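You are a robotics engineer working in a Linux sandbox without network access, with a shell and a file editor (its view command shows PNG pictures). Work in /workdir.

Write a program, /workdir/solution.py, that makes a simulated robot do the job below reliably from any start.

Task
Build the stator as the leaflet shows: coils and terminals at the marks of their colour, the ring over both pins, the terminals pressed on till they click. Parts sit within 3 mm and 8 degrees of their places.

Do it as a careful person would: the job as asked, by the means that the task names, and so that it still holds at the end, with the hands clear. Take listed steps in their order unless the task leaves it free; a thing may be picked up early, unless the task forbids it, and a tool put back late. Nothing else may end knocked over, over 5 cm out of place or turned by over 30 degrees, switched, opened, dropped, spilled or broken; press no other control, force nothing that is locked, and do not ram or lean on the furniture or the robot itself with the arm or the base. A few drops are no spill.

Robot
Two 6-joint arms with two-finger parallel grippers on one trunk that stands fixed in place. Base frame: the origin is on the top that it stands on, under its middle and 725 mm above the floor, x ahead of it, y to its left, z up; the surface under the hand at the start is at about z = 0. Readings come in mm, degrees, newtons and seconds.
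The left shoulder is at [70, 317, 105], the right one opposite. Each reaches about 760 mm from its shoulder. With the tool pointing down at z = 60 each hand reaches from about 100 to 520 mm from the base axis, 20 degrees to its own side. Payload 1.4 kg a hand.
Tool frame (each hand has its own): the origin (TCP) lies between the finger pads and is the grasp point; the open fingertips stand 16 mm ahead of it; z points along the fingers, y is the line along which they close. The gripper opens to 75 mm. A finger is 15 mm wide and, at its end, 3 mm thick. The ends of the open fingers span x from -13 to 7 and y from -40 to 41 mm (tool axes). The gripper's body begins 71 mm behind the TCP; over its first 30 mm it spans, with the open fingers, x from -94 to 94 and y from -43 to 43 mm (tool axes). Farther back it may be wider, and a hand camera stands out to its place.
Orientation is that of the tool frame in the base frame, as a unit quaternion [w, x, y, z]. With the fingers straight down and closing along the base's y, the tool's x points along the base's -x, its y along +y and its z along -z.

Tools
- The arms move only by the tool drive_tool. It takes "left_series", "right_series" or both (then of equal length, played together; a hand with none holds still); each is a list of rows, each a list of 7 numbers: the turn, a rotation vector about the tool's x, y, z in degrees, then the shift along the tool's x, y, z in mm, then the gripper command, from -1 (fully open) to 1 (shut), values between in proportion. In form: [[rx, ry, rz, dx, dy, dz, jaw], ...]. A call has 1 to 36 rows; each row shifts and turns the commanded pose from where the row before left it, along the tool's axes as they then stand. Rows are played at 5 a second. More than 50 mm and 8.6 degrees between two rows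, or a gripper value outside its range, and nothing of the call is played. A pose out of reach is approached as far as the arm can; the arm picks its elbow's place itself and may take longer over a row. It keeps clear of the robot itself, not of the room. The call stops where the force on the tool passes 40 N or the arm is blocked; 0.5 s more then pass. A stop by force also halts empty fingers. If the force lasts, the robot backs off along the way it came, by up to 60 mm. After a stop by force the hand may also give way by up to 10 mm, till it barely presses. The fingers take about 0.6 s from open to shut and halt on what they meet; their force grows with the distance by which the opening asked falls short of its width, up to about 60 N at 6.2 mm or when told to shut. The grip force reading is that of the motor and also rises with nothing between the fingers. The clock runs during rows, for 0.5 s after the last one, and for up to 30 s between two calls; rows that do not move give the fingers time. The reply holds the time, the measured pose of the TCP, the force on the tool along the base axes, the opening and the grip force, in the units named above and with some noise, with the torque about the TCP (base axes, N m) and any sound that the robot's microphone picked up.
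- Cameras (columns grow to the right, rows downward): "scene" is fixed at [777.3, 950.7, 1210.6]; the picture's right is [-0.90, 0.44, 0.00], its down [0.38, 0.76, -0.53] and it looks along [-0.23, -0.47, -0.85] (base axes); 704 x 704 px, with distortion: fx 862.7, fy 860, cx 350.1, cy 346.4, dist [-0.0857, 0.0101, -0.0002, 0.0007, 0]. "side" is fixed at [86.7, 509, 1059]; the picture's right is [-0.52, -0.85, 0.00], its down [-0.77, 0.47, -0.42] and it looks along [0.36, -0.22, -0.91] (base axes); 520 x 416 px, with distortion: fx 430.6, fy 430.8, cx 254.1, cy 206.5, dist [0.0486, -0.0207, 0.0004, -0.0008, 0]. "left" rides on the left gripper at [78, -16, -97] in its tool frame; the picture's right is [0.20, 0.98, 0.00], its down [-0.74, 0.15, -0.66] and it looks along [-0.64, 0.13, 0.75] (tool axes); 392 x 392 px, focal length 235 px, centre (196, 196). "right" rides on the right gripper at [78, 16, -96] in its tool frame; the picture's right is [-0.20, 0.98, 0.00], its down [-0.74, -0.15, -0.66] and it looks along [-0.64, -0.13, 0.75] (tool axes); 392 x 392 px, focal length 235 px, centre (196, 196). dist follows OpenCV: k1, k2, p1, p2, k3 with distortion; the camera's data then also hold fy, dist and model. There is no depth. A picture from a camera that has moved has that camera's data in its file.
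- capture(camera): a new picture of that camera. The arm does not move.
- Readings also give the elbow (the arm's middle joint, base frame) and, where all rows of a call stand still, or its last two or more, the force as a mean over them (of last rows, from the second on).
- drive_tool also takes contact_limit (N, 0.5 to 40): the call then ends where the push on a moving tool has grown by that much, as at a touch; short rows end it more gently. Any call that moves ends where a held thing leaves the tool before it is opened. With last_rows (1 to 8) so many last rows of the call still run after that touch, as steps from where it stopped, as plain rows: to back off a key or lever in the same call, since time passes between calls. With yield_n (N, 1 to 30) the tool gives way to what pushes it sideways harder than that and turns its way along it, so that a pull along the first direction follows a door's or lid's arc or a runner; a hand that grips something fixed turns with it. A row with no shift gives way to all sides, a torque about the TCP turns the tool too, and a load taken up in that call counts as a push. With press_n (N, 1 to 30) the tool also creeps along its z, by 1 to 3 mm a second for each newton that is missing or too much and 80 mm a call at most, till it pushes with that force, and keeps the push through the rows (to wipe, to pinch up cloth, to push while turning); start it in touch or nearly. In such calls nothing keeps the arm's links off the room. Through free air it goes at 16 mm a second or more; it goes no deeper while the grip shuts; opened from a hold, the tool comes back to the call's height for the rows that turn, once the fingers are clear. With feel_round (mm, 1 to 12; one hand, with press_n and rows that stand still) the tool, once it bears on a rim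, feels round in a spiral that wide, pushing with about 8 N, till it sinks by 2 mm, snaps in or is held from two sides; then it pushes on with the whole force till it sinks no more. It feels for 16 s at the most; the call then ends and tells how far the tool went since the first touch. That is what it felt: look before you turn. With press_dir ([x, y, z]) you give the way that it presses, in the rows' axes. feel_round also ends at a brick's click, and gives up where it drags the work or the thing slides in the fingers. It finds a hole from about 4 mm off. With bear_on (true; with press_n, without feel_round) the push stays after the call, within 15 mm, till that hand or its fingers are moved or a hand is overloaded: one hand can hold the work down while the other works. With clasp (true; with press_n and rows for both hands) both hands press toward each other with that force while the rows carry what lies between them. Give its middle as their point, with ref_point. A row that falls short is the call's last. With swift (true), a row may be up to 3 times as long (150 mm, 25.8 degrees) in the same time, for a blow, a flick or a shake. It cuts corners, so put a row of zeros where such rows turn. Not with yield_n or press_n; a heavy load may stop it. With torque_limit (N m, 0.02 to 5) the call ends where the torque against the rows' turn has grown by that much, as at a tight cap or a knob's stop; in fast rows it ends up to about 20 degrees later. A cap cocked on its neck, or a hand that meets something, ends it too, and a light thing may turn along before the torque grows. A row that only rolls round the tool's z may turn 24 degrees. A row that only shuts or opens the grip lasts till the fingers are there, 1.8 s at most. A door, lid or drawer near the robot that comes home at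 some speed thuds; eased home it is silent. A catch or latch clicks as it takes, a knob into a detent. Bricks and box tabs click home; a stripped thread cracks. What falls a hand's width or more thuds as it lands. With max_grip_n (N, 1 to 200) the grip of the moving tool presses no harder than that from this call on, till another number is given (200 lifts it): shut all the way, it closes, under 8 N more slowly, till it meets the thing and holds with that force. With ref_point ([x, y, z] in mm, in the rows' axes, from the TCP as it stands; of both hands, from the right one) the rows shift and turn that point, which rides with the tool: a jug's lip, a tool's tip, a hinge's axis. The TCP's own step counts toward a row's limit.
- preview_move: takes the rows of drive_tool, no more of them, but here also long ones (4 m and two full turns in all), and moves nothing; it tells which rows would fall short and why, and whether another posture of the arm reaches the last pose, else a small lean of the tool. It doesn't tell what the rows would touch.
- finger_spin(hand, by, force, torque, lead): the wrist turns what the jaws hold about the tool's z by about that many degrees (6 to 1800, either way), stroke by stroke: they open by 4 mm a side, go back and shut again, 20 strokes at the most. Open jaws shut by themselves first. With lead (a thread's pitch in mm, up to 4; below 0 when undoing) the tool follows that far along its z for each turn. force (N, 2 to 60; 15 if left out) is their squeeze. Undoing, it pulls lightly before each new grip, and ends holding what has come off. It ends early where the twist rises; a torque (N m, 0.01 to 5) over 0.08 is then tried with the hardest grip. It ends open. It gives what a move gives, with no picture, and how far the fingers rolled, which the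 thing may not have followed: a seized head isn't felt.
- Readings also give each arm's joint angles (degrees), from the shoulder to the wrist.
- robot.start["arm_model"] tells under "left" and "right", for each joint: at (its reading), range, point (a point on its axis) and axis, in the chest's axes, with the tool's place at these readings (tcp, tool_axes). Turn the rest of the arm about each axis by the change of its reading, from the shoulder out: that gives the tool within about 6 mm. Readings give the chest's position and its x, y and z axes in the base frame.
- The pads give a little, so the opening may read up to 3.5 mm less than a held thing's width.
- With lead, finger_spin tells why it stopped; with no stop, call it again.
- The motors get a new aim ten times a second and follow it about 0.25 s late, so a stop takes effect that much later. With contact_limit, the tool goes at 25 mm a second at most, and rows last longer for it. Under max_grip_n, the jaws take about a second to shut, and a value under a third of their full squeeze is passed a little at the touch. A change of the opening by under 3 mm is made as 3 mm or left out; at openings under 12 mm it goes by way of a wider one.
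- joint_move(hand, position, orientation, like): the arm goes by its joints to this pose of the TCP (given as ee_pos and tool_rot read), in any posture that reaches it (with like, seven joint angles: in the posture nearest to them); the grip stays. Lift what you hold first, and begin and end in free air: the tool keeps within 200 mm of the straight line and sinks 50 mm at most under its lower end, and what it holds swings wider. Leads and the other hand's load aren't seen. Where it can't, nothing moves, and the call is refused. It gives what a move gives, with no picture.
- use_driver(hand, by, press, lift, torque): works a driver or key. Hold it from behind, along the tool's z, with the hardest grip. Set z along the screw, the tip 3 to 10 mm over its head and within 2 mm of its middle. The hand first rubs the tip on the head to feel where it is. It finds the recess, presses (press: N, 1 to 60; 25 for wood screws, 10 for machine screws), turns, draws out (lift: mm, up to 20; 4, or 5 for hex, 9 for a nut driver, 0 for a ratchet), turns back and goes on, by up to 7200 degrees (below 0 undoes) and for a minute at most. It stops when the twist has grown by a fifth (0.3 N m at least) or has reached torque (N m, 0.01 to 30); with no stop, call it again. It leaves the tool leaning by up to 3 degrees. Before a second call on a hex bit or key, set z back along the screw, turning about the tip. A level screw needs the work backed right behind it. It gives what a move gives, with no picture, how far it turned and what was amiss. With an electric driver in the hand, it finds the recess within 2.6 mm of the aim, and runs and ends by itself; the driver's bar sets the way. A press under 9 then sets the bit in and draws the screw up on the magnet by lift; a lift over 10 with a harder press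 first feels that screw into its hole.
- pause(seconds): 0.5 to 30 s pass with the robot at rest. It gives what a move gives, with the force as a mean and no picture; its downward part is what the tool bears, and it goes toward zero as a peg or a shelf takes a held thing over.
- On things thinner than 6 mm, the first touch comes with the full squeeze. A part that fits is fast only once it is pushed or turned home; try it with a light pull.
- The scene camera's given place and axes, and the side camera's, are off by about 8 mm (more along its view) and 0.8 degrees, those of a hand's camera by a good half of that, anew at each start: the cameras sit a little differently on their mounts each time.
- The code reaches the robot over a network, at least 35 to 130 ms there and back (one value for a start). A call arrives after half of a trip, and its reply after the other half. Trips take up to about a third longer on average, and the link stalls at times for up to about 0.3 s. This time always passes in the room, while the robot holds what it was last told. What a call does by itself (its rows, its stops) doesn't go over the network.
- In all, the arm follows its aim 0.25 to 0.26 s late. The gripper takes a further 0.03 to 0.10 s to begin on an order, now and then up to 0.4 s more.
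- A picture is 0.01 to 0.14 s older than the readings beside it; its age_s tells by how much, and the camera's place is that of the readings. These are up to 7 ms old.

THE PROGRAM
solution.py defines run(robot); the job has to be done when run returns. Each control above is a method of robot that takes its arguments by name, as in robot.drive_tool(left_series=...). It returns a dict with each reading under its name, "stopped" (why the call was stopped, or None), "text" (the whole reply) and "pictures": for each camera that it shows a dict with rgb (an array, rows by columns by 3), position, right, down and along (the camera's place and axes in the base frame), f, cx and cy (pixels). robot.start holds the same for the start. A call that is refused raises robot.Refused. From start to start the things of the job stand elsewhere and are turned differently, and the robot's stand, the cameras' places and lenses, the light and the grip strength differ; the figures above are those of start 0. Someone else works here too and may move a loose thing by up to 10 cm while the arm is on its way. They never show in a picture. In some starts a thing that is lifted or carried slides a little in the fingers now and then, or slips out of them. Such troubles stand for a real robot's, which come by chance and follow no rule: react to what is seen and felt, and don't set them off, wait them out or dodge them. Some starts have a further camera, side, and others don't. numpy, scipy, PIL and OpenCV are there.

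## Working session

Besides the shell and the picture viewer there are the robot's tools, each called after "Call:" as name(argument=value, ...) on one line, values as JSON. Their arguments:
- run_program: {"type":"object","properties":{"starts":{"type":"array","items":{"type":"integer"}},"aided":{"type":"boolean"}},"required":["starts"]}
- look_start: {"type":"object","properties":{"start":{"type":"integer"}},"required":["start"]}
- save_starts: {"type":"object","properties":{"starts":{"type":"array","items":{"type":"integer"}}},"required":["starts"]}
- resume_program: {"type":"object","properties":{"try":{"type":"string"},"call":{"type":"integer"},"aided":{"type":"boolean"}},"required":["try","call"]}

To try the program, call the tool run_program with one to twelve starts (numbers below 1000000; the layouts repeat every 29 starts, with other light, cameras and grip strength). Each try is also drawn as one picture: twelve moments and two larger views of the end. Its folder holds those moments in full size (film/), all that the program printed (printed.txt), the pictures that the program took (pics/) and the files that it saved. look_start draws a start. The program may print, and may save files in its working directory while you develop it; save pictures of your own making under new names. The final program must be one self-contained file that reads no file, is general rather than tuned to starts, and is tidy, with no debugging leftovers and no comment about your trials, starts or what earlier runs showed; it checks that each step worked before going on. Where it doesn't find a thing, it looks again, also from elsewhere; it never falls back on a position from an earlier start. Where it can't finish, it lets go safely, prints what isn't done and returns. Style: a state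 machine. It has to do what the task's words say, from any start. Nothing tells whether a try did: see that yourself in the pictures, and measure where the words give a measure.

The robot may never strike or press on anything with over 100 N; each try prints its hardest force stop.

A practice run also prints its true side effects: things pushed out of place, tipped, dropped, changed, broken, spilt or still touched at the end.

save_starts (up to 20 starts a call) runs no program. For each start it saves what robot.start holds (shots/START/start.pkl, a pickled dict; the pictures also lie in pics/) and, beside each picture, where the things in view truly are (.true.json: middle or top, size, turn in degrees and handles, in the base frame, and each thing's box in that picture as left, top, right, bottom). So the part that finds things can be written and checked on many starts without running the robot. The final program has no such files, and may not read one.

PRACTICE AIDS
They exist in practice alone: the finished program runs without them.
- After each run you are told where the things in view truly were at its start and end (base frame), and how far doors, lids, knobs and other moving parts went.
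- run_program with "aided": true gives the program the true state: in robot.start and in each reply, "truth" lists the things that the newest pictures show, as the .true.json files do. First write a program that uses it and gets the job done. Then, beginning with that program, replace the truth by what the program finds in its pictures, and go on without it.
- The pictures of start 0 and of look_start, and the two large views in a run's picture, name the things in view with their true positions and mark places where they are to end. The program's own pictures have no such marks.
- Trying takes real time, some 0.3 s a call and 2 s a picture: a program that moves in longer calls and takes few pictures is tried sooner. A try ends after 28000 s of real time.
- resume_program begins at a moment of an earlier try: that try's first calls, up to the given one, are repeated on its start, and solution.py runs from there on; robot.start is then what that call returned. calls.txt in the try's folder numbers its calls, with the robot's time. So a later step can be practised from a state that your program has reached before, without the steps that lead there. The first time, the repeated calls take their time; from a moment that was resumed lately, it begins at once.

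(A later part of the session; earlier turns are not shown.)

```bash
cd /workdir; cat src/g_finding.py src/h_world.py
```

```text
# ---------------------------------------------------------------------------------------------- finding things


def top_view(view, image, z, low, high, cell):
    """An image of a view as it would look from straight above, if all in it lay at the height z."""
    plane = grid(np.arange(low[0], high[0], cell), np.arange(low[1], high[1], cell))
    return sample(image, view.project(np.dstack([plane, np.full(plane.shape[:2], z)])))


def find_housing(view, low=(-100, -750), high=(800, 750), cell=2):
    """Seeks the twelve marks on their white rim. Returns a score and the pose, which may be half a turn off."""
    image = top_view(view, view.rgb, RIM, low, high, cell)
    red, green, blue = np.moveaxis(image, -1, 0)
    value, least = image.max(-1) + 20, image.min(-1)
    tints = np.dstack([red - np.maximum(green, blue), np.minimum(red, green) - blue, 1.3 * (blue - np.maximum(red, green))])
    tints = 127 * (tints / value[..., None] + 1)
    marks = cv2.GaussianBlur(ramp(tints - cv2.medianBlur(np.uint8(tints.clip(0, 255)), 15), 0, 25), (0, 0), 1.2)
    white = ramp(least / value, 0.55, 0.7) * ramp(least / np.percentile(view.rgb.max(-1), 70), 0.7, 0.9)
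    white = cv2.GaussianBlur(np.float32(white), (0, 0), 1)
    border = 80 // cell

    def around(layer, radius, angle):
        x, y = border + (polar(radius, angle)[:2] / cell).round().astype(int)
        return layer[y:y + layer.shape[0] - 2 * border, x:x + layer.shape[1] - 2 * border]

    best = 0, np.eye(4)
    for yaw in range(0, 30, 3):
        gaps = [around(white, 71.5, yaw + 30 * slot + 15) for slot in range(12)]
        seen = [around(marks, 74.4, yaw + 30 * slot) * (gaps[slot] + gaps[slot - 1])[..., None] / 2 for slot in range(12)]
        for first in range(6):
            scores = sum(seen[(first + slot) % 12][..., slot_colour(slot)] for slot in range(12))
            if scores.max() > best[0]:
                cells = np.array(np.unravel_index(scores.argmax(), scores.shape)[::-1]) + border
                best = scores.max(), shift([*(low + cell * cells), 0]) @ turn((yaw + 30 * first) * Z)
    return best


def find_leaflet(views, housing):
    """Seeks the outline of the leaflet, which faces the housing from beyond it. Returns a score and the pose."""
    corners = np.array([[0, -208, 0], [0, 208, 0], [-150, 208, 260], [-150, -208, 260]])
    outline = [(np.linspace(a, b, 9)[1:-1], 8 * (c - b) / norm(c - b))
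               for a, b, c in zip(corners, np.roll(corners, -1, 0), np.roll(corners, -2, 0))]
    sides = [np.vstack([points + side * inward for points, inward in outline]) for side in (1, -1)]
    offsets = grid(np.arange(-330, -100, 6), np.arange(-200, 201, 6), [0]).reshape(-1, 1, 3)
    lights = []
    for view in views:
        paper = np.log(view.rgb[..., 0] + 20) * ramp(view.rgb.min(-1) / (view.rgb.max(-1) + 1), 0.3, 0.5)
        lights.append(np.dstack([cv2.GaussianBlur(paper, (0, 0), 1), view.uncovered()]))
    best = 0, np.eye(4)
    for yaw in range(0, 360, 2):
        frame = shift(housing[:3, 3]) @ turn(yaw * Z)
        if frame[:3, 0] @ housing[:3, 3] < 0.3 * norm(housing[:3, 3]):
            scores = 0
            for view, light in zip(views, lights):
                inside, outside = (sample(light, view.project(apply(frame, points + offsets))) for points in sides)
                scores += ((np.clip(inside[..., 0] - outside[..., 0], -0.1, 0.3) - 0.08) * inside[..., 1] * outside[..., 1]).sum(1)
            if scores.max() > best[0]:
                best = scores.max(), frame @ shift(offsets[scores.argmax(), 0])
    return best


@dataclass(eq=False)
class Part:
    kind: str
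    colour: int
    pose: np.ndarray
    detail: float = 0.0
    quality: float = 0.0
    sure: bool = False
    placed: bool = False
    clicked: bool = False
    failures: int = 0

    @property
    def shape(self):
        return ring_shape() if self.kind == "ring" else {"coil": coil_shape, "terminal": terminal_shape}[self.kind](self.colour)

    @property
    def place(self):
        return self.pose[:3, 3]

    def __str__(self):
        return "ring" if self.kind == "ring" else f"{COLOURS[self.colour]} {self.kind}"


# The directions in a part's own axes that can point up when it rests, the usual ones first.
RESTS = {"coil": ([Z], [X, -X, [0.26, 0.97, 0], [0.26, -0.97, 0], [-0.83, 0.55, 0], [-0.83, -0.55, 0], -Z]),
         "terminal": ([X, Z], []), "ring": ([Z], [])}

# How many mm of a part's edges must be found to trust its kind and pose.
SURE_LENGTHS = {"coil": 45, "terminal": 28, "ring": 100}


def resting(shape, up, place, yaws, support=0.0):
    """The poses, one for each yaw, of a shape that rests at a place with a direction of its own pointing up."""
    up = np.array(up) / norm(up)
    tip = turn(180 * X if up[2] < -0.99 else angle_between(up, Z) * np.cross(up, Z) / max(norm(np.cross(up, Z)), 1e-9))
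    return shift([*place[:2], support - (shape.corners @ up).min()]) @ spin(2, np.array(yaws, float)) @ tip


def refined(view, part, sigma=(6, 6, 5, 3, 3, 12), reaches=(4, 2.5, 1.5)):
    """The part as the view's edges place it, with a quality of zero if the view doesn't bear it out."""
    pose, share, length = fit_pose([(view, part.shape)], part.pose, sigma, reaches)
    agreement = colour_agreement(view, part.shape, pose)
    sound = share > 0.25 and agreement > 0.4 and length > 25 * view.scale(pose[:3, 3])
    detail, quality = view.scale(pose[:3, 3]), sound * length * share * agreement
    return replace(part, pose=pose, detail=detail, quality=quality, sure=quality > SURE_LENGTHS[part.kind] * max(detail, 0.7))


def tipped(view, part):
    """The part, tipped and turned step by step until its picture fits best; it may lean on something."""
    pose, turns = part.pose, np.vstack([np.zeros(6), np.eye(6)[3:], -np.eye(6)[3:]])
    for step in (20, 20, 12, 12, 6):
        pose = match(view, part.shape, [nudge(pose, step * way) for way in turns], 6)[0][1]
    return refined(view, replace(part, pose=pose), (6, 6, 8, 10, 10, 12), (6, 4, 4, 2.5, 2.5, 1.5))


def grounded(view, part):
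    """A part that seems about as high as the top is taken to rest on it, which tells its range better than its size does."""
    lowest = apply(part.pose, part.shape.corners)[:, 2].min()
    if lowest > (3 if part.kind == "coil" else 7) or part.kind == "coil" and part.detail > 1.2:
        return part
    pose = part.pose
    if part.kind != "coil":
        up = pose[2, :3] * ([0, 0, 1] if abs(pose[2, 2]) > 0.7 else [1, 1, 0])
        axis = np.cross(pose[:3, :3] @ up / norm(up), Z)
        pose = nudge(pose, np.r_[0, 0, 0, np.degrees(axis)])
    ray = part.place - view.pose[:3, 3]
    pose = shift(-ray / ray[2] * apply(pose, part.shape.corners)[:, 2].min()) @ pose
    found = refined(view, replace(part, pose=pose), (3, 3, 0.1, 0.3, 0.3, 5), (2.5, 1.5))
    return found if found.quality > 0.5 * part.quality else part


def identify(view, colour, pixel):
    """The coil or terminal that best explains the colour at a pixel, or None."""
    found = []
    behind = view.pose[2, 3] + view.free_range(np.array([pixel]))[0] * view.rays(pixel)[2]
    supports = [0] if behind < 5 else [support for support in (10, FLOOR, RIM, COIL_TOP, RING_TOP) if abs(support - behind) < 30]
    for support, rarity, kind in itertools.product(supports, (0, 1), ("terminal", "coil")):
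        shape = Part(kind, colour, None).shape
        for up in RESTS[kind][rarity]:
            lift = support or 2 * (kind == "coil")
            height = resting(shape, up, (0, 0), [0], lift)[0, 2, 3]
            yaws = [0] if kind == "terminal" and up[2] else range(0, 360, 15)
            poses = resting(shape, up, view.at_height(pixel, height), yaws, lift)
            matches = match(view, shape, poses, 0.6 * shape.radius)
            other = next((item for item in matches if norm(rotation_vector(item[1] @ inverse(matches[0][1]))) > 100), None)
            found += [(item[0] * (1 - 0.1 * rarity), Part(kind, colour, item[1])) for item in (matches[0], other) if item]
    found.sort(key=lambda item: -item[0])
    coils, terminals = ([part for score, part in found if part.kind == kind and score > 60] for kind in ("coil", "terminal"))
    best = max((refined(view, part) for part in coils[:5] + terminals[:2]), key=lambda part: part.quality, default=None)
    if coils and not best.sure and view.scale(coils[0].place) > 0.8:
        best = max([best, *(tipped(view, part) for part in coils[:6])], key=lambda part: part.quality)
    return best if best and best.quality else None


def colour_spots(view):
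    """The patches of part colours that no known body explains, as (colour, pixel), the largest first."""
    spots = []
    for colour in COLOURS:
        mask = np.uint8((view.likeness[..., colour] > 0.5) * view.uncovered((colour, COPPER, DARK, BRASS)))
        count, labels = cv2.connectedComponents(cv2.dilate(mask, np.ones((5, 5))))
        for label in range(1, count):
            pixels = np.argwhere((labels == label) & (mask > 0))[:, ::-1]
            place = view.at_height(pixels.mean(0), 20)
            area = len(pixels) / view.scale(place) ** 2
            if len(pixels) > 12 and 50 < area < 3000 and norm(place - view.pose[:3, 3]) < 600:
                spots.append((area, colour, pixels.mean(0)))
    return [spot[1:] for spot in sorted(spots, key=lambda spot: -spot[0])]


def identify_ring(view, spots):
    """The ring, if two of the spots are discs on it, or None."""
    found = []
    for (first, a), (second, b) in itertools.combinations(spots, 2):
        discs = [polar(51, POSTS[colour]) for colour in (first, second)]
        a, b = view.at_height([a, b], 12) * [1, 1, 0]
        if first != second and abs(norm(b - a) - norm(discs[1] - discs[0])) < 7:
            pose = shift((a + b) / 2) @ turn((bearing(b - a) - bearing(discs[1] - discs[0])) * Z) @ shift(-(discs[0] + discs[1]) / 2)
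            score, pose = match(view, ring_shape(), [nudge(pose, np.array([0, 0, 0, 0, 0, yaw])) for yaw in (-4, 0, 4)], 10)[0]
            if score > 900:
                found.append(refined(view, Part("ring", RED, pose), (6, 6, 4, 2, 2, 6), (6, 4, 2.5, 1.5)))
    best = max(found, key=lambda part: part.quality, default=None)
    return best if best and best.sure else None


def seek_ring(view, place):
    """The ring as it lies on or near its place on the housing."""
    poses = [place @ turn(yaw * Z) for yaw in range(-30, 31, 5)]
    fits = [refined(view, Part("ring", RED, pose), (8, 8, 6, 6, 6, 6), (8, 6, 4, 2.5, 1.5)) for _, pose in match(view, ring_shape(), poses, 35)[:3]]
    return max(fits, key=lambda fit: fit.quality)
# ---------------------------------------------------------------------------------------------- the bench

MAP_LOW, MAP_HIGH = np.array([-400, -1152]), np.array([1008, 1152])
GROUND_CELL, HEIGHT_CELL = 8, 2


class World:
    """What is known of the bench: housing, leaflet, parts, the idle arm, and where the top is bare."""

    def __init__(self):
        self.housing = self.leaflet = self.stand = None
        self.parts, self.lost = [], []
        self.idle_arm = []
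        cells = grid(*(np.arange(low, high, GROUND_CELL) + GROUND_CELL / 2 for low, high in zip(MAP_LOW, MAP_HIGH)))
        self.cells = np.dstack([cells, np.zeros(cells.shape[:2])])
        self.seen, self.green, self.blue, self.detail = np.zeros((4, *cells.shape[:2]), np.float32)

    def bodies(self, *but):
        fixed = [(housing_shape(), self.housing), (pins_shape(), self.housing), (leaflet_shape(6), self.leaflet)]
        return [body for body in fixed if body[1] is not None] + [(part.shape, part.pose) for part in self.parts if part not in but]

    def loose(self, kind, colour=None):
        return [part for part in self.parts if part.kind == kind and not part.placed and colour in (None, part.colour)]

    def observe(self, view, focus=None, held=None):
        """Brings the loose parts and the map of the top up to date. The part in focus is judged afresh in any case."""
        for part in [part for part in self.parts if not part.placed and part is not held]:
            own, scale = view.among(self.bodies(part)), view.scale(part.place)
            shown = own.shows(apply(part.pose, part.shape.edges[::8, 0]), 4).mean()
            if part is focus or (scale > max(0.6, 0.8 * part.detail) and shown > 0.8):
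                self.update(part, self.track(own, part, part is focus or scale > 1.2 * part.detail))
        tried = []
        while True:
            own = view.among(self.bodies())
            spots = colour_spots(own.among([(labels_shape(), self.housing)]))
            found = None if tried or any(part.kind == "ring" for part in self.parts) else identify_ring(own, spots)
            spots = [spot for spot in spots if all(norm(spot[1] - pixel) > 6 for pixel in tried)]
            if not found and spots:
                tried.append(spots[0][1])
                found = identify(own, *spots[0])
            if found:
                self.add(grounded(own, found))
            elif not spots:
                break
        self.map_ground(own)
        self.parts = [part for part in self.parts if part.sure or self.on_top(part.place)]

    @staticmethod
    def track(view, part, afresh):
        poses = [nudge(part.pose, np.array([0, 0, 0, 0, 0, yaw])) for yaw in (0, -8, 8)]
        found = [refined(view, replace(part, pose=match(view, part.shape, poses, 12)[0][1]))]
        if (afresh or not found[0].sure) and part.kind != "ring" and view.inside(view.project(part.place)):
            other = identify(view, part.colour, view.project(part.place))
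            found += [other] if other and other.quality > 1.1 * found[0].quality else []
        return grounded(view, found[-1]) if found[-1].quality else None

    def update(self, part, found):
        if found:
            part.kind, part.pose, part.detail, part.quality, part.sure = found.kind, found.pose, found.detail, found.quality, found.sure
        else:
            self.lose(part)

    def lose(self, part):
        self.parts.remove(part)
        if part.sure:
            self.lost.append(part.place)

    def add(self, found):
        """Takes in a part, unless a better sighting stands in its place."""
        rivals = [part for part in self.parts if part.shape.distance(apply(inverse(part.pose) @ found.pose, found.shape.middles)).min() < 0
                  or found.shape.distance(apply(inverse(found.pose) @ part.pose, part.shape.middles)).min() < 0]
        if -12 < found.place[2] < 120 and all(not part.placed and part.quality < found.quality for part in rivals):
            self.parts = [part for part in self.parts if part not in rivals] + [found]

    def map_ground(self, view):
        looks = sample(np.dstack([view.likeness[..., TABLE], view.likeness[..., BLUE], view.uncovered()]), view.project(self.cells))
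        offsets = self.cells - view.pose[:3, 3]
        detail = looks[..., 2] * view.focal[0] * np.sqrt(abs(offsets[..., 2]) / norm(offsets, axis=-1) ** 3)
        self.detail = np.maximum(self.detail, detail)
        self.seen += detail ** 3
        self.green += detail ** 3 * looks[..., 0]
        self.blue += detail ** 3 * looks[..., 1]

    def ground_heights(self):
        """Trays and plates count as low steps; a blue bin, and wide stretches not yet seen, as high ones."""
        def patches(mask):
            return cv2.morphologyEx(np.uint8(mask & (self.seen > 0.01)), cv2.MORPH_OPEN, np.ones((4, 4)), borderValue=0)

        clutter = patches(self.green < 0.3 * self.seen)
        tall = cv2.dilate(patches(self.blue > 0.5 * self.seen), np.ones((5, 5)))
        unseen = cv2.morphologyEx(np.uint8(self.seen <= 0.01), cv2.MORPH_OPEN, np.ones((15, 15)))
        return np.max([12 * clutter, 80 * tall, 60 * unseen], 0).astype(np.float32)

    def bare(self):
        return cv2.medianBlur(np.uint8((self.seen > 0.01) & (self.green > 0.5 * self.seen)), 3)

    def on_top(self, place):
        """Whether a place lies within the outline of what was seen of the top."""
        bare = np.float32(self.cells[self.bare() > 0, :2])
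        return len(bare) > 2 and cv2.pointPolygonTest(cv2.convexHull(bare), place[:2].tolist(), False) >= 0


class Obstacles:
    """The heights of all that stands on the bench, grown sideways by three margins."""

    MARGINS = (2, 8, 16)

    def __init__(self, world, *but):
        heights = cv2.resize(world.ground_heights(), None, None, *[GROUND_CELL / HEIGHT_CELL] * 2, cv2.INTER_NEAREST)
        blocks = [apply(pose, corners) for shape, pose in world.bodies(*but) if pose is not world.leaflet for corners, _ in shape.blocks]
        blocks += [apply(world.housing, box(-100, 100, -100, 100, 0, 10)), apply(world.housing, box(-82, 82, -82, 82, 0, FLOOR))]
        blocks += [cylinder(53, 0, 47), cylinder(40, 0, 110), cylinder(28, 0, 900), *world.idle_arm]
        if world.leaflet is None:
            ahead = shift(world.housing[:3, 3]) @ turn(bearing(world.housing[:3, 3] - world.stand) * Z)
            blocks += [apply(ahead, box(90, 600, -600, 600, 0, 280))]
        else:
            blocks += [apply(world.leaflet, box(-200, 10 - 0.58 * z, -218, 218, 0, z + 20)) for z in range(0, 270, 20)]
        for corners in sorted(map(np.array, blocks), key=lambda corners: corners[:, 2].max()):
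            outline = cv2.convexHull(np.int32(16 * ((corners[:, :2] - MAP_LOW) / HEIGHT_CELL - 0.5)))
            x, y, columns, rows = cv2.boundingRect(outline // 16)
            window = heights[max(y, 0):max(y + rows + 1, 0), max(x, 0):max(x + columns + 1, 0)]
            if window.size:
                layer = cv2.fillConvexPoly(np.zeros_like(window), outline - [16 * max(x, 0), 16 * max(y, 0)], corners[:, 2].max(), shift=4)
                np.maximum(window, layer, out=window)
        self.maps = [heights] + [cv2.dilate(heights, cv2.getStructuringElement(cv2.MORPH_ELLIPSE, (margin + 1,) * 2))
                                 for margin in self.MARGINS]

    def depth(self, poses, points, level):
        """For each pose, how deep its points dip into the heights at worst; below zero they are clear."""
        world = np.float32(poses[..., :3, :3]) @ np.float32(points.T) + np.float32(poses[..., :3, 3:])
        columns, rows = (((world[..., k, :] - MAP_LOW[k]) / HEIGHT_CELL).astype(int).clip(0, size - 1)
                         for k, size in enumerate(self.maps[level].shape[::-1]))
        return (self.maps[level][rows, columns] - world[..., 2, :]).max(-1)
```

```bash
cd /workdir; cat src/i_planning.py
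```

```text
# ---------------------------------------------------------------------------------------------- planning


def skin(corners, spacing):
    """Points along the edges of a block."""
    return Shape([(corners, DARK)], spacing).edges[:, 0]


def tube(start, end, radius):
    start, end = np.array(start, float), np.array(end, float)
    across = np.linalg.svd([end - start])[2][1:]
    rim = np.array([polar(radius, angle)[:2] for angle in range(0, 360, 45)]) @ across
    return (np.linspace(start, end, int(norm(end - start) / 22) + 2)[:, None] + rim).reshape(-1, 3)


@lru_cache(None)
def tip_points(width):
    return np.vstack([skin(corners, 3) for corners, _ in finger_shape(width).blocks[::3]])


@lru_cache(None)
def hand_points(width):
    """The hand without its fingertips, with the camera on its stalk on either side."""
    fins = [skin(corners, 10) for index, (corners, _) in enumerate(finger_shape(width).blocks) if index % 3]
    heels = [skin(box(-92, 8, side * width / 2, side * (width / 2 + 25), -70, -51), 14) for side in (-1, 1)]
    return np.vstack([*fins, *heels, skin(box(-96, 14, -46, 46, -101, -64), 14), tube([-44, 0, -100], [-44, 0, -190], 34),
                      tube([-10, 0, -135], [70, 0, -105], 14), tube([78, -30, -100], [78, 30, -100], 20)])


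LINK_POINTS = {2: tube([0, 0, 0], [245, 0, 60], 40), 3: tube([0, 0, 20], [0, 0, -95], 40)}
OWN_BODY = ((0, [0, 0, -105], [10, 0, 0], 48), (1, [0, 0, 0], [0, 0, 264], 42), (2, [0, 0, 30], [170, 0, 55], 36))


def self_depth(arm, joints, points):
    """How deep points of the hand dip into the arm's own foot, upper arm and forearm; barred postures count as such too."""
    links, hand, depths = link_poses(arm.base, joints), arm.hand_pose(joints), []
    for link, start, end, radius in OWN_BODY:
        poses, axis = shift(-np.array(start)) @ inverse(links[link]) @ hand, np.subtract(end, start)
        local = points @ np.swapaxes(poses[..., :3, :3], -1, -2) + poses[..., None, :3, 3]
        along = np.clip(local @ axis / (axis @ axis), 0, 1)
        depths.append(radius - norm(local - along[..., None] * axis, axis=-1).min(-1))
    return np.max(depths + [20 - 4 * norm((joints - barred) * [1, 1, 1, 0.5, 0.5, 0.3], axis=-1) for barred in arm.barred], 0)


def arm_depth(arm, obstacles, joints, width, level):
    """How deep the arm without its fingertips dips into the obstacles, or into itself."""
    links, points = link_poses(arm.base, joints), hand_points(round(width))
    depths = [obstacles.depth(links[link], own, 3) + 10 for link, own in LINK_POINTS.items()]
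    depths += [obstacles.depth(arm.hand_pose(joints), points, level) + 3 * level, self_depth(arm, joints, points[::3]) + 2 * level - 3]
    return np.max(depths, 0)


def front_points(width, load):
    return np.vstack([tip_points(round(width))[::3], *([] if load is None else [load])])


def travel_depths(arm, obstacles, joints, width, load):
    """How deep the arm and the points of its load dip into each of the margins that are kept in travel, along the last axis."""
    hand, links, front, rest = arm.hand_pose(joints), link_poses(arm.base, joints), front_points(width, load), hand_points(round(width))
    depths = [obstacles.depth(hand, points, level) + 14 for points in (front, rest) for level in (1, 2, 3)]
    depths += [obstacles.depth(links[link], own, 3) + 14 for link, own in LINK_POINTS.items()]
    return np.stack([*depths, self_depth(arm, joints, np.vstack([front, rest[::3]])) + 22], -1)


def flying_height(arm, joints, width, load):
    upward = arm.hand_pose(joints)[..., 2, :]
    return (upward[..., :3] @ front_points(width, load).T).min(-1) + upward[..., 3]


# A height that clears even the parts that aren't known, and the shoulder, elbow and wrist angles of some high postures.
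CRUISE = 68
FOLDS = np.array([[-14, 106, 84], [4, 88, 84], [-15, 85, 70], [-10, 60, 80]])


def plan_path(arm, obstacles, goal, width, load, leeway):
    """A path of joint angles to the goal that is as clear as its ends but for the leeway, or None."""
    start = arm.aim
    ends = np.array([start, goal])
    end_depths, end_heights = travel_depths(arm, obstacles, ends, width, load).clip(0), flying_height(arm, ends, width, load)
    end_places = arm.hand_pose(ends)[:, None, :2, 3]

    @lru_cache(None)
    def clear(a, b):
        line = np.linspace(stops[a], stops[b], int(abs(stops[b] - stops[a]) @ [0.7, 0.7, 0.7, 0.5, 0.5, 0.2]) + 2)
        slopes = end_heights[:, None] + 0.5 * norm(arm.hand_pose(line)[:, :2, 3] - end_places, axis=-1) - 5
        return ((flying_height(arm, line, width, load) > slopes.min(0).clip(None, CRUISE)).all()
                and (travel_depths(arm, obstacles, line, width, load) < np.maximum(end_depths[0] * (a == 0), end_depths[1] * (b == 1)) + leeway).all())

    def lifted(joints):
        straight = [arm.joints_for(raised(arm.hand_pose(joints), height)) for height in (25, 55, 90)]
        return straight + [joints - [0, *lift, 0, 0] for lift in ([4, 2, 0], [10, 4, -4], [18, 8, -5])]

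    stops = [start, goal, *lifted(start), *lifted(goal)]
    stops += [np.array([end[0], *fold, 0, roll]) for end in (start, goal) for fold in FOLDS for roll in (end[5], (start[5] + goal[5]) / 2)]
    stops = stops[:2] + [joints for joints in stops[2:] if slack(joints) > 1]
    queue, done = [(0, 0, [0])], set()
    while queue:
        _, length, path = heapq.heappop(queue)
        last = path[-1]
        if last not in done and (last == 0 or clear(path[-2], last)):
            if last == 1:
                return [stops[index] for index in path[1:]]
            done.add(last)
            for index in set(range(len(stops))) - done:
                step, rest = (norm((stops[index] - stops[other]) * [1, 1, 1, 1, 1, 0.5]) for other in (last, 1))
                heapq.heappush(queue, (length + step + 3 + rest, length + step + 3, path + [index]))
    return None


@dataclass(eq=False)
class Grasp:
    """The hand's pose in a part's frame, the part's width there, and what speaks against it."""
    pose: np.ndarray
    width: float
    cost: float
    final: bool

    @property
    def opening(self):
        return round(self.width + 14)


def pinches(point, closing, towards, leans, depth, width, cost=0.0, final=()):
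    """Grasps that shut along closing on a point, depth from the fingertips; they point at towards, leaned about closing."""
    grasps = []
    for lean, flip in itertools.product(leans, (1, -1)):
        pose = shift(point)
        along = apply(turn(lean * np.array(closing)), towards)
        pose[:3, :3] = np.transpose([np.cross(flip * np.array(closing), along), flip * np.array(closing), along])
        grasps.append(Grasp(pose @ shift([-0.6, 0, depth - 16]), width, cost, lean in final))
    return grasps


@lru_cache(None)
def grasps_of(kind):
    if kind == "terminal":
        return (pinches([0, 0, 0.5], Y, -Z, (0, 12), 4.5, 15, final=(0, 12))
                + pinches([0, 0, 0.5], Y, -Z, (45, 50, 55, 65, 75, 90, 105, 115, 125, 135), 3.5, 15)
                + pinches([0, 0, 0], Z, -X, (0,), 4, 28, 2))
    if kind == "ring":
        return [grasp for angle in range(-240, 91, 15) if not 30 < angle % 360 < 150
                for grasp in pinches(polar(51, angle, 6.5), polar(1, angle), -Z, (0, -15, 15, -28, 28, -40, 40), 4, 22,
                                     abs(angle + 75) / 40, (0, -15, 15) if abs(angle + 75) < 50 else ())]
    around = range(-180, 180, 15)
    return (pinches([-5.2, 0, 21.5], X, -Z, range(-60, 61, 10), 5, 18.6, final=(-10, 0, 10))
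            + pinches([3.1, 0, 20.5], Y, -Z, range(-40, 41, 10), 5, 28.8, 1.5)
            + pinches([0, 0, 4], X, -Z, [lean for lean in around if 40 < abs(lean) < 140], 5, 35, 1)
            + pinches([9, 0, 4], Y, -Z, [lean for lean in around if 40 < abs(lean) < 140], 5, 32.6, 1)
            + pinches([-5.2, 0, -21.5], X, Z, range(-45, 46, 15), 4, 18.6, 1))


HOVER = 32


def grasp_costs(arm, obstacles, poses, grasps, spare=14):
    """What it costs to have each grasp on a part in each pose, with the fingers spare mm wider; infinite where it can't be."""
    hands = poses[:, None] @ np.array([grasp.pose for grasp in grasps])
    leans = np.degrees(np.arccos(np.clip(-hands[..., 2, 2], -1, 1)))
    costs = (leans / 35) ** 2 + [grasp.cost for grasp in grasps]
    costs[(leans > 80) | (abs(hands[..., 2, 1]) > 0.35)] = np.inf
    some = np.isfinite(costs)
    joints, room = np.zeros((*costs.shape, 6)), np.zeros(costs.shape)
    joints[some] = arm.joints_for(hands[some])
    room[some] = np.minimum(slack(joints[some]), slack(arm.joints_for(raised(hands[some], HOVER))) + 1)
    costs += np.where(room > 3, ramp(room, 10, 3), np.inf)
    widths = np.array([round(grasp.width + spare) for grasp in grasps])
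    for width in set(widths):
        some = np.isfinite(costs) & (widths == width)
        if some.any():
            tips = [obstacles.depth(hands[some], tip_points(width), level) for level in (0, 1, 2)]
            rest = [arm_depth(arm, obstacles, joints[some], width, level) for level in (1, 2)]
            costs[some] += np.where((tips[0] > 1) | (rest[0] > 0), np.inf, 2 * (tips[1] > 1) + 0.5 * (tips[2] > 1) + 3 * (rest[1] > 0))
    return costs


@dataclass
class Move:
    """Take a part with a grasp, the hand at a pose, and bring it to the goal of that index, or else to a stop on the way."""
    grasp: Grasp
    hand: np.ndarray
    pose: np.ndarray
    goal: int
    cost: float


def free_spots(world, arm, obstacles, part, count=6):
    """Bare places within easy reach where a part can be set down, spread over the bench."""
    reach = norm(world.cells[..., :2] - arm.base[:2], axis=-1)
    swing = np.degrees(np.arctan2(*(world.cells[..., k] - arm.base[k] for k in (1, 0))))
    standing = cv2.resize(obstacles.maps[0], reach.shape[::-1], interpolation=cv2.INTER_AREA) > 1
    room = GROUND_CELL * cv2.distanceTransform(world.bare() & ~standing, cv2.DIST_L2, 5) - (80 if part.kind == "ring" else 26)
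    merit = np.minimum(room, 70) - abs(reach - 320) / 5 - norm(world.cells - world.housing[:3, 3], axis=-1) / 12
    merit[(room < 10) | (reach < 200) | (reach > 480) | (abs(swing) > 125)] = -np.inf
    spots = []
    while len(spots) < count and np.isfinite(merit.max()):
        spots.append(world.cells.reshape(-1, 3)[merit.argmax()])
        merit[norm(world.cells - spots[-1], axis=-1) < 70] = -np.inf
    return spots


def plan_move(world, arm, part, goals, detours=True, favourite=None):
    """The first move of the cheapest way, with two stops at most, to bring a part to one of the goal poses; or None."""
    obstacles, grasps = Obstacles(world, part), grasps_of(part.kind)
    alike = part.pose @ spin(2, np.arange(0, 360, 10.0) if part.kind == "terminal" else np.zeros(1))
    starts = grasp_costs(arm, obstacles, alike, grasps)
    hands = alike[:, None] @ np.array([grasp.pose for grasp in grasps])
    starts += np.arccos(np.clip(hands[..., :3, 0] @ arm.pose[:3, 0], -1, 1)) / 20
    start = starts.min(0) - [1.5 * (grasp is favourite) for grasp in grasps]
    ends = grasp_costs(arm, obstacles, goals, grasps, 5) + [0 if grasp.final else np.inf for grasp in grasps]
    goal, grasp = np.unravel_index((start + ends).argmin(), ends.shape)
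    pose, cost = goals[goal], start[grasp] + ends[goal, grasp]
    spots = free_spots(world, arm, obstacles, part) if detours and cost > 5 and np.isfinite(start.min()) else []
    if spots:
        ups = {"coil": [Z, *([] if part.pose[2, 2] > 0.9 else [part.pose[2, :3], X])], "terminal": [[0.16, 0, 1], X], "ring": [Z]}[part.kind]
        stops = np.array([[resting(part.shape, up, spot, range(0, 360, 20)) for spot in spots] for up in ups])
        leaving = grasp_costs(arm, obstacles, stops.reshape(-1, 4, 4), grasps) + 2
        taking = leaving.reshape(*stops.shape[:3], -1).copy()
        if part.kind == "terminal":
            taking[0] = taking[0].min(1, keepdims=True)
        taking = taking.reshape(leaving.shape)
        onward = (taking + ends.min(0)).min(1)
        onward = np.minimum(onward, (taking + (leaving + onward[:, None]).min(0)).min(1))
        totals = start + leaving + onward[:, None]
        if totals.min() < cost:
            stop, grasp = np.unravel_index(totals.argmin(), totals.shape)
            goal, pose, cost = None, stops.reshape(-1, 4, 4)[stop], totals.min()
    return Move(grasps[grasp], hands[starts[:, grasp].argmin(), grasp], pose, goal, cost) if np.isfinite(cost) else None


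def plan_rest(world, arm, part, grasp):
    """A move that sets the held part down on a bare place, or None."""
    obstacles = Obstacles(world, part)
    ups = [up for group in RESTS[part.kind] for up in group] + [part.pose[2, :3] * [1, 1, 0]] * (part.kind == "terminal")
    stops = [resting(part.shape, up, spot, range(0, 360, 20)) for spot in free_spots(world, arm, obstacles, part) for up in ups if norm(up) > 0.5]
    if stops:
        stops = np.vstack(stops)
        costs = grasp_costs(arm, obstacles, stops, [grasp], 6)[:, 0] + 2 * (1 - stops[:, 2, 2])
        if np.isfinite(costs.min()):
            return Move(grasp, None, stops[costs.argmin()], None, costs.min())
    return None


RAKES = np.array([turn(-lean * Y) @ turn(roll * Z) @ FLIP @ shift([-0.6, 0, -16]) for lean in range(10, 63, 4) for roll in range(-90, 91, 30)])


def plan_drag(world, arm, part):
    """The hand's pose behind a far part, and the stroke with which the shut fingertips rake it nearer; or None."""
    obstacles, others = Obstacles(world), Obstacles(world, part)
    outward = bearing(part.place - arm.base)
    strokes = []
    for swerve in (0, -15, 15, -30, 30, -50, 50):
        steps = [polar(-length, outward + swerve) for length in range(20, 121 if part.kind == "ring" else 71, 10)]
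        depths = others.depth(np.array([shift(step) @ part.pose for step in steps]), part.shape.edges[::6, 0], 2)
        strokes += steps[:np.argmax(np.r_[depths, 99] > 5)]
    if not strokes:
        return None
    stroke = min(strokes, key=lambda step: norm((part.place + step - arm.base)[:2]))
    away = -stroke / norm(stroke)
    crest = part.place * [1, 1, 0] - 40 * (part.kind == "ring") * away
    beyond = np.repeat(np.arange(4, 41, 3), len(RAKES))
    hands = np.vstack([shift(crest + step * away) @ turn(outward * Z) @ RAKES for step in np.unique(beyond)])
    hands[:, 2, 3] += obstacles.depth(hands, tip_points(0), 1).clip(2)
    tips = (hands @ [0.6, 0, 16, 1])[:, 2]
    joints = arm.joints_for(np.array([shift(step) @ hands for step in (HOVER * Z, 0 * Z, stroke / 2, stroke)]))
    keep = (slack(joints).min(0) > 1.5) & (tips < apply(part.pose, part.shape.middles)[:, 2].min() + 10)
    if keep.any():
        keep[keep] = (arm_depth(arm, obstacles, joints[1, keep], 0, 1) < 0) & (arm_depth(arm, others, joints[2:, keep], 0, 1).max(0) < 0)
    costs = np.where(keep, tips + abs(beyond - 26) / 12 + 6 * (1 + hands[:, 2, 2]), np.inf)
    return (hands[costs.argmin()], stroke) if keep.any() else None


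def slot_pose(slot, lift=0.0):
    """A coil's pose in the housing's frame."""
    return turn(30 * slot * Z) @ shift([52.6, 0, FLOOR + 25.5 + lift])


def post_pose(colour, lift=0.0):
    """A terminal's pose in the ring's frame."""
    return shift(polar(51, POSTS[colour], POST_TOP - COIL_TOP + 2 + lift))


def idle_blocks(arm):
    links = link_poses(arm.base, arm.aim)
    parts = [apply(links[link], tube(start, end, radius)) for link, start, end, radius in OWN_BODY]
    return parts + [apply(links[link], points) for link, points in LINK_POINTS.items()] + [apply(arm.hand_pose(arm.aim), hand_points(40))]
```

```bash
cd /workdir; cat src/j_worker.py
```

```text
# ---------------------------------------------------------------------------------------------- moving and looking

WRISTS = np.array([turn(-lean * Y) @ turn(tilt * X) @ turn(roll * Z) @ FLIP for lean in range(-30, 61, 15)
                   for tilt in range(-40, 41, 20) for roll in range(-105, 106, 30)])
SIGHT = np.array([0, -0.28, 0.96])

# How far a part may lie from where it is thought to be in the fingers: shifts and turns in the tool's axes.
HOLD_SPREADS = {"coil": (2, 0.7, 2, 1.5, 6, 1.5), "terminal": (2, 0.7, 0.4, 0.7, 1.5, 0.7), "ring": (4, 2, 3, 3, 6, 4)}


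class Trouble(Exception):
    """A step didn't work."""


class Worker:
    """An arm at the bench: it travels, looks, and takes and lets go of parts."""

    def __init__(self, arm, world):
        self.arm, self.world = arm, world
        self.held = None
        self.in_hand = np.eye(4)
        self.chance = np.random.default_rng(0)

    @property
    def load(self):
        return None if self.held is None else apply(self.in_hand, self.held.shape.edges[::12, 0])

    def drive(self, path, **options):
        stopped = self.arm.drive(path, **options)
        if stopped:
            note("STOPPED", stopped[:110], self.arm.read("ft_force"))
        if self.held and (self.arm.width < 8 or "left the tool" in (stopped or "")):
            part, self.held = self.held, None
            part.pose = self.arm.pose @ self.in_hand
            self.world.lose(part)
            raise Trouble(f"the {part} has slipped out")
        return stopped

    def travel(self, goal):
        arm, obstacles = self.arm, Obstacles(self.world, self.held)
        if not slack(goal) > -1:
            raise Trouble("a pose is out of reach")
        arm.anchor()
        for leeway in (1, 1, 4, 8):
            path, barred = plan_path(arm, obstacles, goal, arm.span, self.load, leeway), len(arm.barred)
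            if path and not self.drive(path + [goal]):
                return
            if path and len(arm.barred) == barred:
                raise Trouble("the arm was stopped on its way")
        raise Trouble("there is no clear way")

    def within_reach(self, pose):
        """The hand's pose, leaned about the foot of what it holds as little as keeps the joints off their stops."""
        points = apply(pose, front_points(self.arm.span, self.load) if self.held is None else self.load)
        foot, axis = np.r_[points.mean(0)[:2], points[:, 2].min()], polar(1, bearing(pose[:3, 3] - self.arm.base) + 90)
        poses = np.array([shift(foot) @ turn(lean * axis) @ shift(-foot) @ pose for lean in sorted(range(-15, 16), key=abs)])
        return poses[np.argmax(slack(self.arm.joints_for(poses)) > 1.5)]

    def travel_to(self, pose):
        self.travel(self.arm.joints_for(self.within_reach(pose)))

    def look(self):
        view = self.arm.look()
        if self.held:
            self.held.pose = view.hand @ self.in_hand
        return view

    def viewpoints(self, point, distance):
        """The clear postures in which the camera sees a point from that far, and how steeply it looks down in each."""
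        arm, obstacles = self.arm, Obstacles(self.world, self.held)
        hands = shift(point) @ turn(bearing(point - arm.base) * Z) @ WRISTS @ shift(-apply(arm.eye, distance * SIGHT))
        joints, towards = arm.joints_for(hands), (hands @ arm.eye)[:, :3, 3] - point
        keep = (slack(joints) > 3) & (towards[:, 2] > 0.3 * distance) & (flying_height(arm, joints, arm.span, self.load) > CRUISE)
        if keep.any():
            sight_line = apply(arm.eye, np.linspace(20, distance - 70, 12)[:, None] * SIGHT)
            keep[keep] = ((travel_depths(arm, obstacles, joints[keep], arm.span, self.load).max(-1) < 0)
                          & (obstacles.depth(hands[keep], sight_line, 2) < 0))
        return joints[keep], towards[keep, 2] / distance

    def look_at(self, point, distance, anew=False):
        """Takes a picture of a point, from about that far and as steeply as may be; anew, from another side than now."""
        if not self.held:
            self.arm.open_to(70)
        options = []
        for factor in (0.75, 1, 1.25, 1.55, 1.9):
            for joints, steepness in zip(*self.viewpoints(point, factor * distance)):
                way = abs(norm(joints - self.arm.aim) - 130 * anew) / (30 if anew else 80)
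                options.append((joints, way + 8 * (1 - steepness) + 4 * abs(np.log(factor)) + self.chance.uniform(0, 0.6)))
        if not options:
            raise Trouble("the camera can't get there")
        self.travel(min(options, key=lambda option: option[1])[0])
        return self.look()

    def see_housing(self, view, sigma=(8, 8, 8, 2, 2, 2), reaches=(5, 3, 2, 1.5)):
        """The housing's pose by a view, or None."""
        view = view.among([(part.shape, part.pose) for part in self.world.parts])
        guess = self.world.housing
        for search in (False, True):
            if search:
                pose = find_housing(view, guess[:2, 3] - 170, guess[:2, 3] + 170)[1]
                guess = pose @ turn(180 * Z) if pose[:3, 0] @ guess[:3, 0] < 0 else pose
                sigma, reaches = (15, 15, 15, 4, 4, 4), (7, 5, 3, 2, 1.5)
            pose, share, length = fit_pose([(view, housing_shape())], guess, sigma, reaches)
            if share > 0.3 and length > 150 and colour_agreement(view, housing_shape(), pose) > 0.4:
                return pose
        return None

    def see_ring(self, view, housing):
        """The pose of the ring on the housing by a view; it has some play on its pins."""
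        ring = Part("ring", RED, housing @ shift(COIL_TOP * Z))
        terminals = [(part.shape, part.pose) for part in self.world.parts if part.kind == "terminal"]
        found = refined(view.among(terminals), ring, (1, 1, 1, 0.5, 0.5, 1), (3, 2, 1.5))
        return found.pose if found.sure else ring.pose

    def learn(self, view, housing):
        """Takes a sighting of the housing into the arm's calibration."""
        self.arm.sightings.append((view.joints, inverse(view.pose) @ housing))
        self.world.housing = self.arm.calibrate(self.world.housing)
        self.arm.placed(view)

    def line(self, pose, mm=12, shake=False, **options):
        """Moves the hand straight to a pose. Returns why it stopped early, or None."""
        arm, pose = self.arm, self.within_reach(pose)
        start = arm.hand_pose(arm.aim)
        count = int(norm(pose[:3, 3] - start[:3, 3]) / mm) + 1
        path = list(arm.joints_for(np.array([between(start, pose, (row + 1) / count) for row in range(count)])))
        if not slack(np.array(path)).min() > -2:
            raise Trouble("a pose is out of reach")
        return self.drive(path[:-1] + shaken(path[-1]) if shake else path, **options)

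    def lift(self, height, **options):
        """Moves the hand straight up or down, as far as the arm allows."""
        arm = self.arm
        steps = np.linspace(0, height, int(abs(height) / 8) + 2)[1:]
        path = arm.joints_for(np.array([raised(arm.hand_pose(arm.aim), step) for step in steps]))
        self.drive(list(itertools.takewhile(lambda joints: slack(joints) > -1, path)) or [arm.aim], **options)

    def settle(self, pose, tolerance=0.9):
        """Brings the hand to a pose in free air, as closely as the joints' friction allows."""
        arm, pose = self.arm, self.within_reach(pose)
        for _ in range(3):
            if self.line(pose, shake=True):
                raise Trouble("the hand was stopped")
            arm.aim, arm.adrift = arm.aim + 0.8 * (arm.joints - arm.aim), True
            note("  settle", difference(arm.pose, pose))
            if norm(difference(arm.pose, pose)[:3] * [1, 1, 0.5]) < tolerance:
                break

    def lower(self, pose):
        """Lowers the hand to a pose, and makes up for what it falls short."""
        aim = pose
        for _ in range(3):
            stopped = self.line(aim, 6, contact_limit=10)
            gap = difference(pose, self.arm.pose)[:3]
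            note("  lower", -gap, self.arm.read("ft_force"))
            if stopped and gap[2] < -4.5:
                raise Trouble("something is under the fingers")
            if stopped or norm(gap * [0.6, 0.6, 1]) < 1.1:
                break
            aim = shift(gap) @ aim

    def inspect(self, view, part):
        self.world.observe(view, part)
        if part not in self.world.parts:
            raise Trouble(f"the {part} isn't where it was")

    def look_closely(self, part):
        self.inspect(self.look_at(part.place, 125 + 1.5 * part.shape.radius), part)

    def hover(self, part, goals):
        """Brings the open hand over a part until the plan for it stands. Returns the move, or None if there is none."""
        arm, move = self.arm, None
        for attempt in range(6):
            move = plan_move(self.world, arm, part, goals, favourite=move and move.grasp)
            if move is None:
                return None
            gap = difference(raised(move.hand, HOVER), arm.hand_pose(arm.aim))
            note("take", part, part.place, part.pose[2, :3], bearing(part.pose[:3, 0]), part.quality, "grasp", grasps_of(part.kind).index(move.grasp), move.goal, move.cost, gap)
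            if attempt and norm(gap[:3]) < 12 and norm(gap[3:]) < 14:
                return move
            arm.open_to(move.grasp.opening + 16)
            self.travel_to(raised(move.hand, HOVER))
            self.inspect(self.look(), part)
        raise Trouble(f"the {part} can't be made out")

    def take(self, part, move):
        """Grips a part from the hover and lifts it."""
        arm, grasp = self.arm, move.grasp
        arm.open_to(grasp.opening)
        self.settle(raised(move.hand, 18), 2.5)
        self.lower(move.hand)
        arm.grip(0)
        note("shut", arm.width, arm.read("grasp_force"), arm.read("ft_force"))
        if not -4.5 < arm.width - grasp.width < 2.5:
            self.let_go(grasp.opening)
            raise Trouble(f"the {part} isn't gripped")
        self.held, self.in_hand = part, inverse(grasp.pose)
        gap = apply(inverse(arm.pose), move.hand[:3, 3]) * [1, 0, 1]
        self.in_hand = shift(gap) @ self.in_hand
        self.lift(HOVER + 8)
        self.check_hold(self.look())
        note("in hand", difference(self.in_hand, inverse(grasp.pose)))

    def check_hold(self, view):
        """Measures how the held part lies in the hand; if it has slid or swung about the fingertips, it is sought more widely."""
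        part, own = self.held, view.moved(inverse(view.hand))
        found = refined(own, replace(part, pose=self.in_hand), HOLD_SPREADS[part.kind], (6, 4, 2.5, 1.5))
        slides = [turn(angle * Y) for angle in (15, -15, 32, -32)] + [shift(5 * way) for way in (Z, X, -X)]
        slides += [turn(angle * Z) for angle in (4, -4, 8, -8) if part.kind == "ring"]
        for slide in slides:
            pose = shift(10 * Z) @ slide @ shift(-10 * Z) @ self.in_hand
            other = refined(own, replace(part, pose=pose), 1.5 * np.array(HOLD_SPREADS[part.kind]), (6, 4, 2.5, 1.5))
            found = other if other.quality > 1.3 * found.quality + 10 else found
        note("hold", found.quality, difference(found.pose, self.in_hand), self.arm.width)
        if found.quality:
            self.in_hand = found.pose
        part.pose = view.hand @ self.in_hand

    def correct_range(self, height):
        """Where a touch has told the held part's height, shifts it there along the camera's line of sight."""
        hand = self.arm.pose
        ray = self.in_hand[:3, 3] - self.arm.eye[:3, 3]
        gap = np.clip(height - (hand @ self.in_hand)[2, 3], -6, 6)
        self.in_hand = shift(ray * gap / (hand[2, :3] @ ray)) @ self.in_hand

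    def drag(self, part):
        """Rakes a part nearer that lies too far to be gripped."""
        arm = self.arm
        arm.open_to(0)
        for attempt in range(2):
            plan = plan_drag(self.world, arm, part)
            if plan is None:
                raise Trouble(f"there is no way to take the {part}")
            hand, stroke = plan
            note("drag", part, part.place, stroke, hand[:3, 3], arm.joints_for(hand))
            self.travel_to(raised(hand, HOVER))
            if not attempt:
                self.inspect(self.look(), part)
        self.settle(raised(hand, 22), 2.5)
        stopped = self.line(raised(hand, -3), 3, contact_limit=5)
        note("  down", stopped, difference(arm.pose, hand))
        self.line(shift(stroke) @ arm.hand_pose(arm.aim), 5, contact_limit=20)
        note("  raked", difference(arm.pose, hand), arm.read("ft_force"))
        self.line(shift(-4 * stroke / norm(stroke) + 4 * Z) @ arm.hand_pose(arm.aim))
        self.lift(HOVER)
        part.pose, part.detail = shift(stroke) @ part.pose, 0.0

    def push_down(self, point, force):
        """Presses on a point with the nearly shut fingertips."""
        arm, obstacles = self.arm, Obstacles(self.world)
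        hands = shift(point) @ spin(2, np.arange(0, 360, 15.0)) @ FLIP @ shift([-0.6, 0, -16])
        joints = arm.joints_for(hands)
        depths = np.where(slack(joints) > 4, arm_depth(arm, obstacles, np.nan_to_num(joints), 7, 1).clip(-10), np.inf)
        hand = hands[(depths + norm(np.nan_to_num(joints) - arm.aim, axis=1) / 50).argmin()]
        arm.open_to(7)
        self.travel_to(raised(hand, 30))
        self.settle(raised(hand, 12))
        self.line(raised(hand, 1), 4, contact_limit=5)
        self.press(force, 12)
        note("pushed", difference(arm.pose, hand), arm.clicks)
        self.lift(HOVER + 8)

    def carry(self, pose, **options):
        """Moves the held part straight to a pose."""
        return self.line(pose @ inverse(self.in_hand), **options)

    def press(self, force, rows, **options):
        """Presses straight down, for as long as that many rows take."""
        arm = self.arm
        self.drive([arm.aim] * rows, press_n=force, press_dir=(-arm.pose[2, :3]).tolist(), **options)

    def let_go(self, width):
        """Opens the fingers and lifts them clear."""
        arm = self.arm
        if self.held:
            self.held.pose, self.held = arm.pose @ self.in_hand, None
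        arm.grip(width)
        self.lift(HOVER)
```

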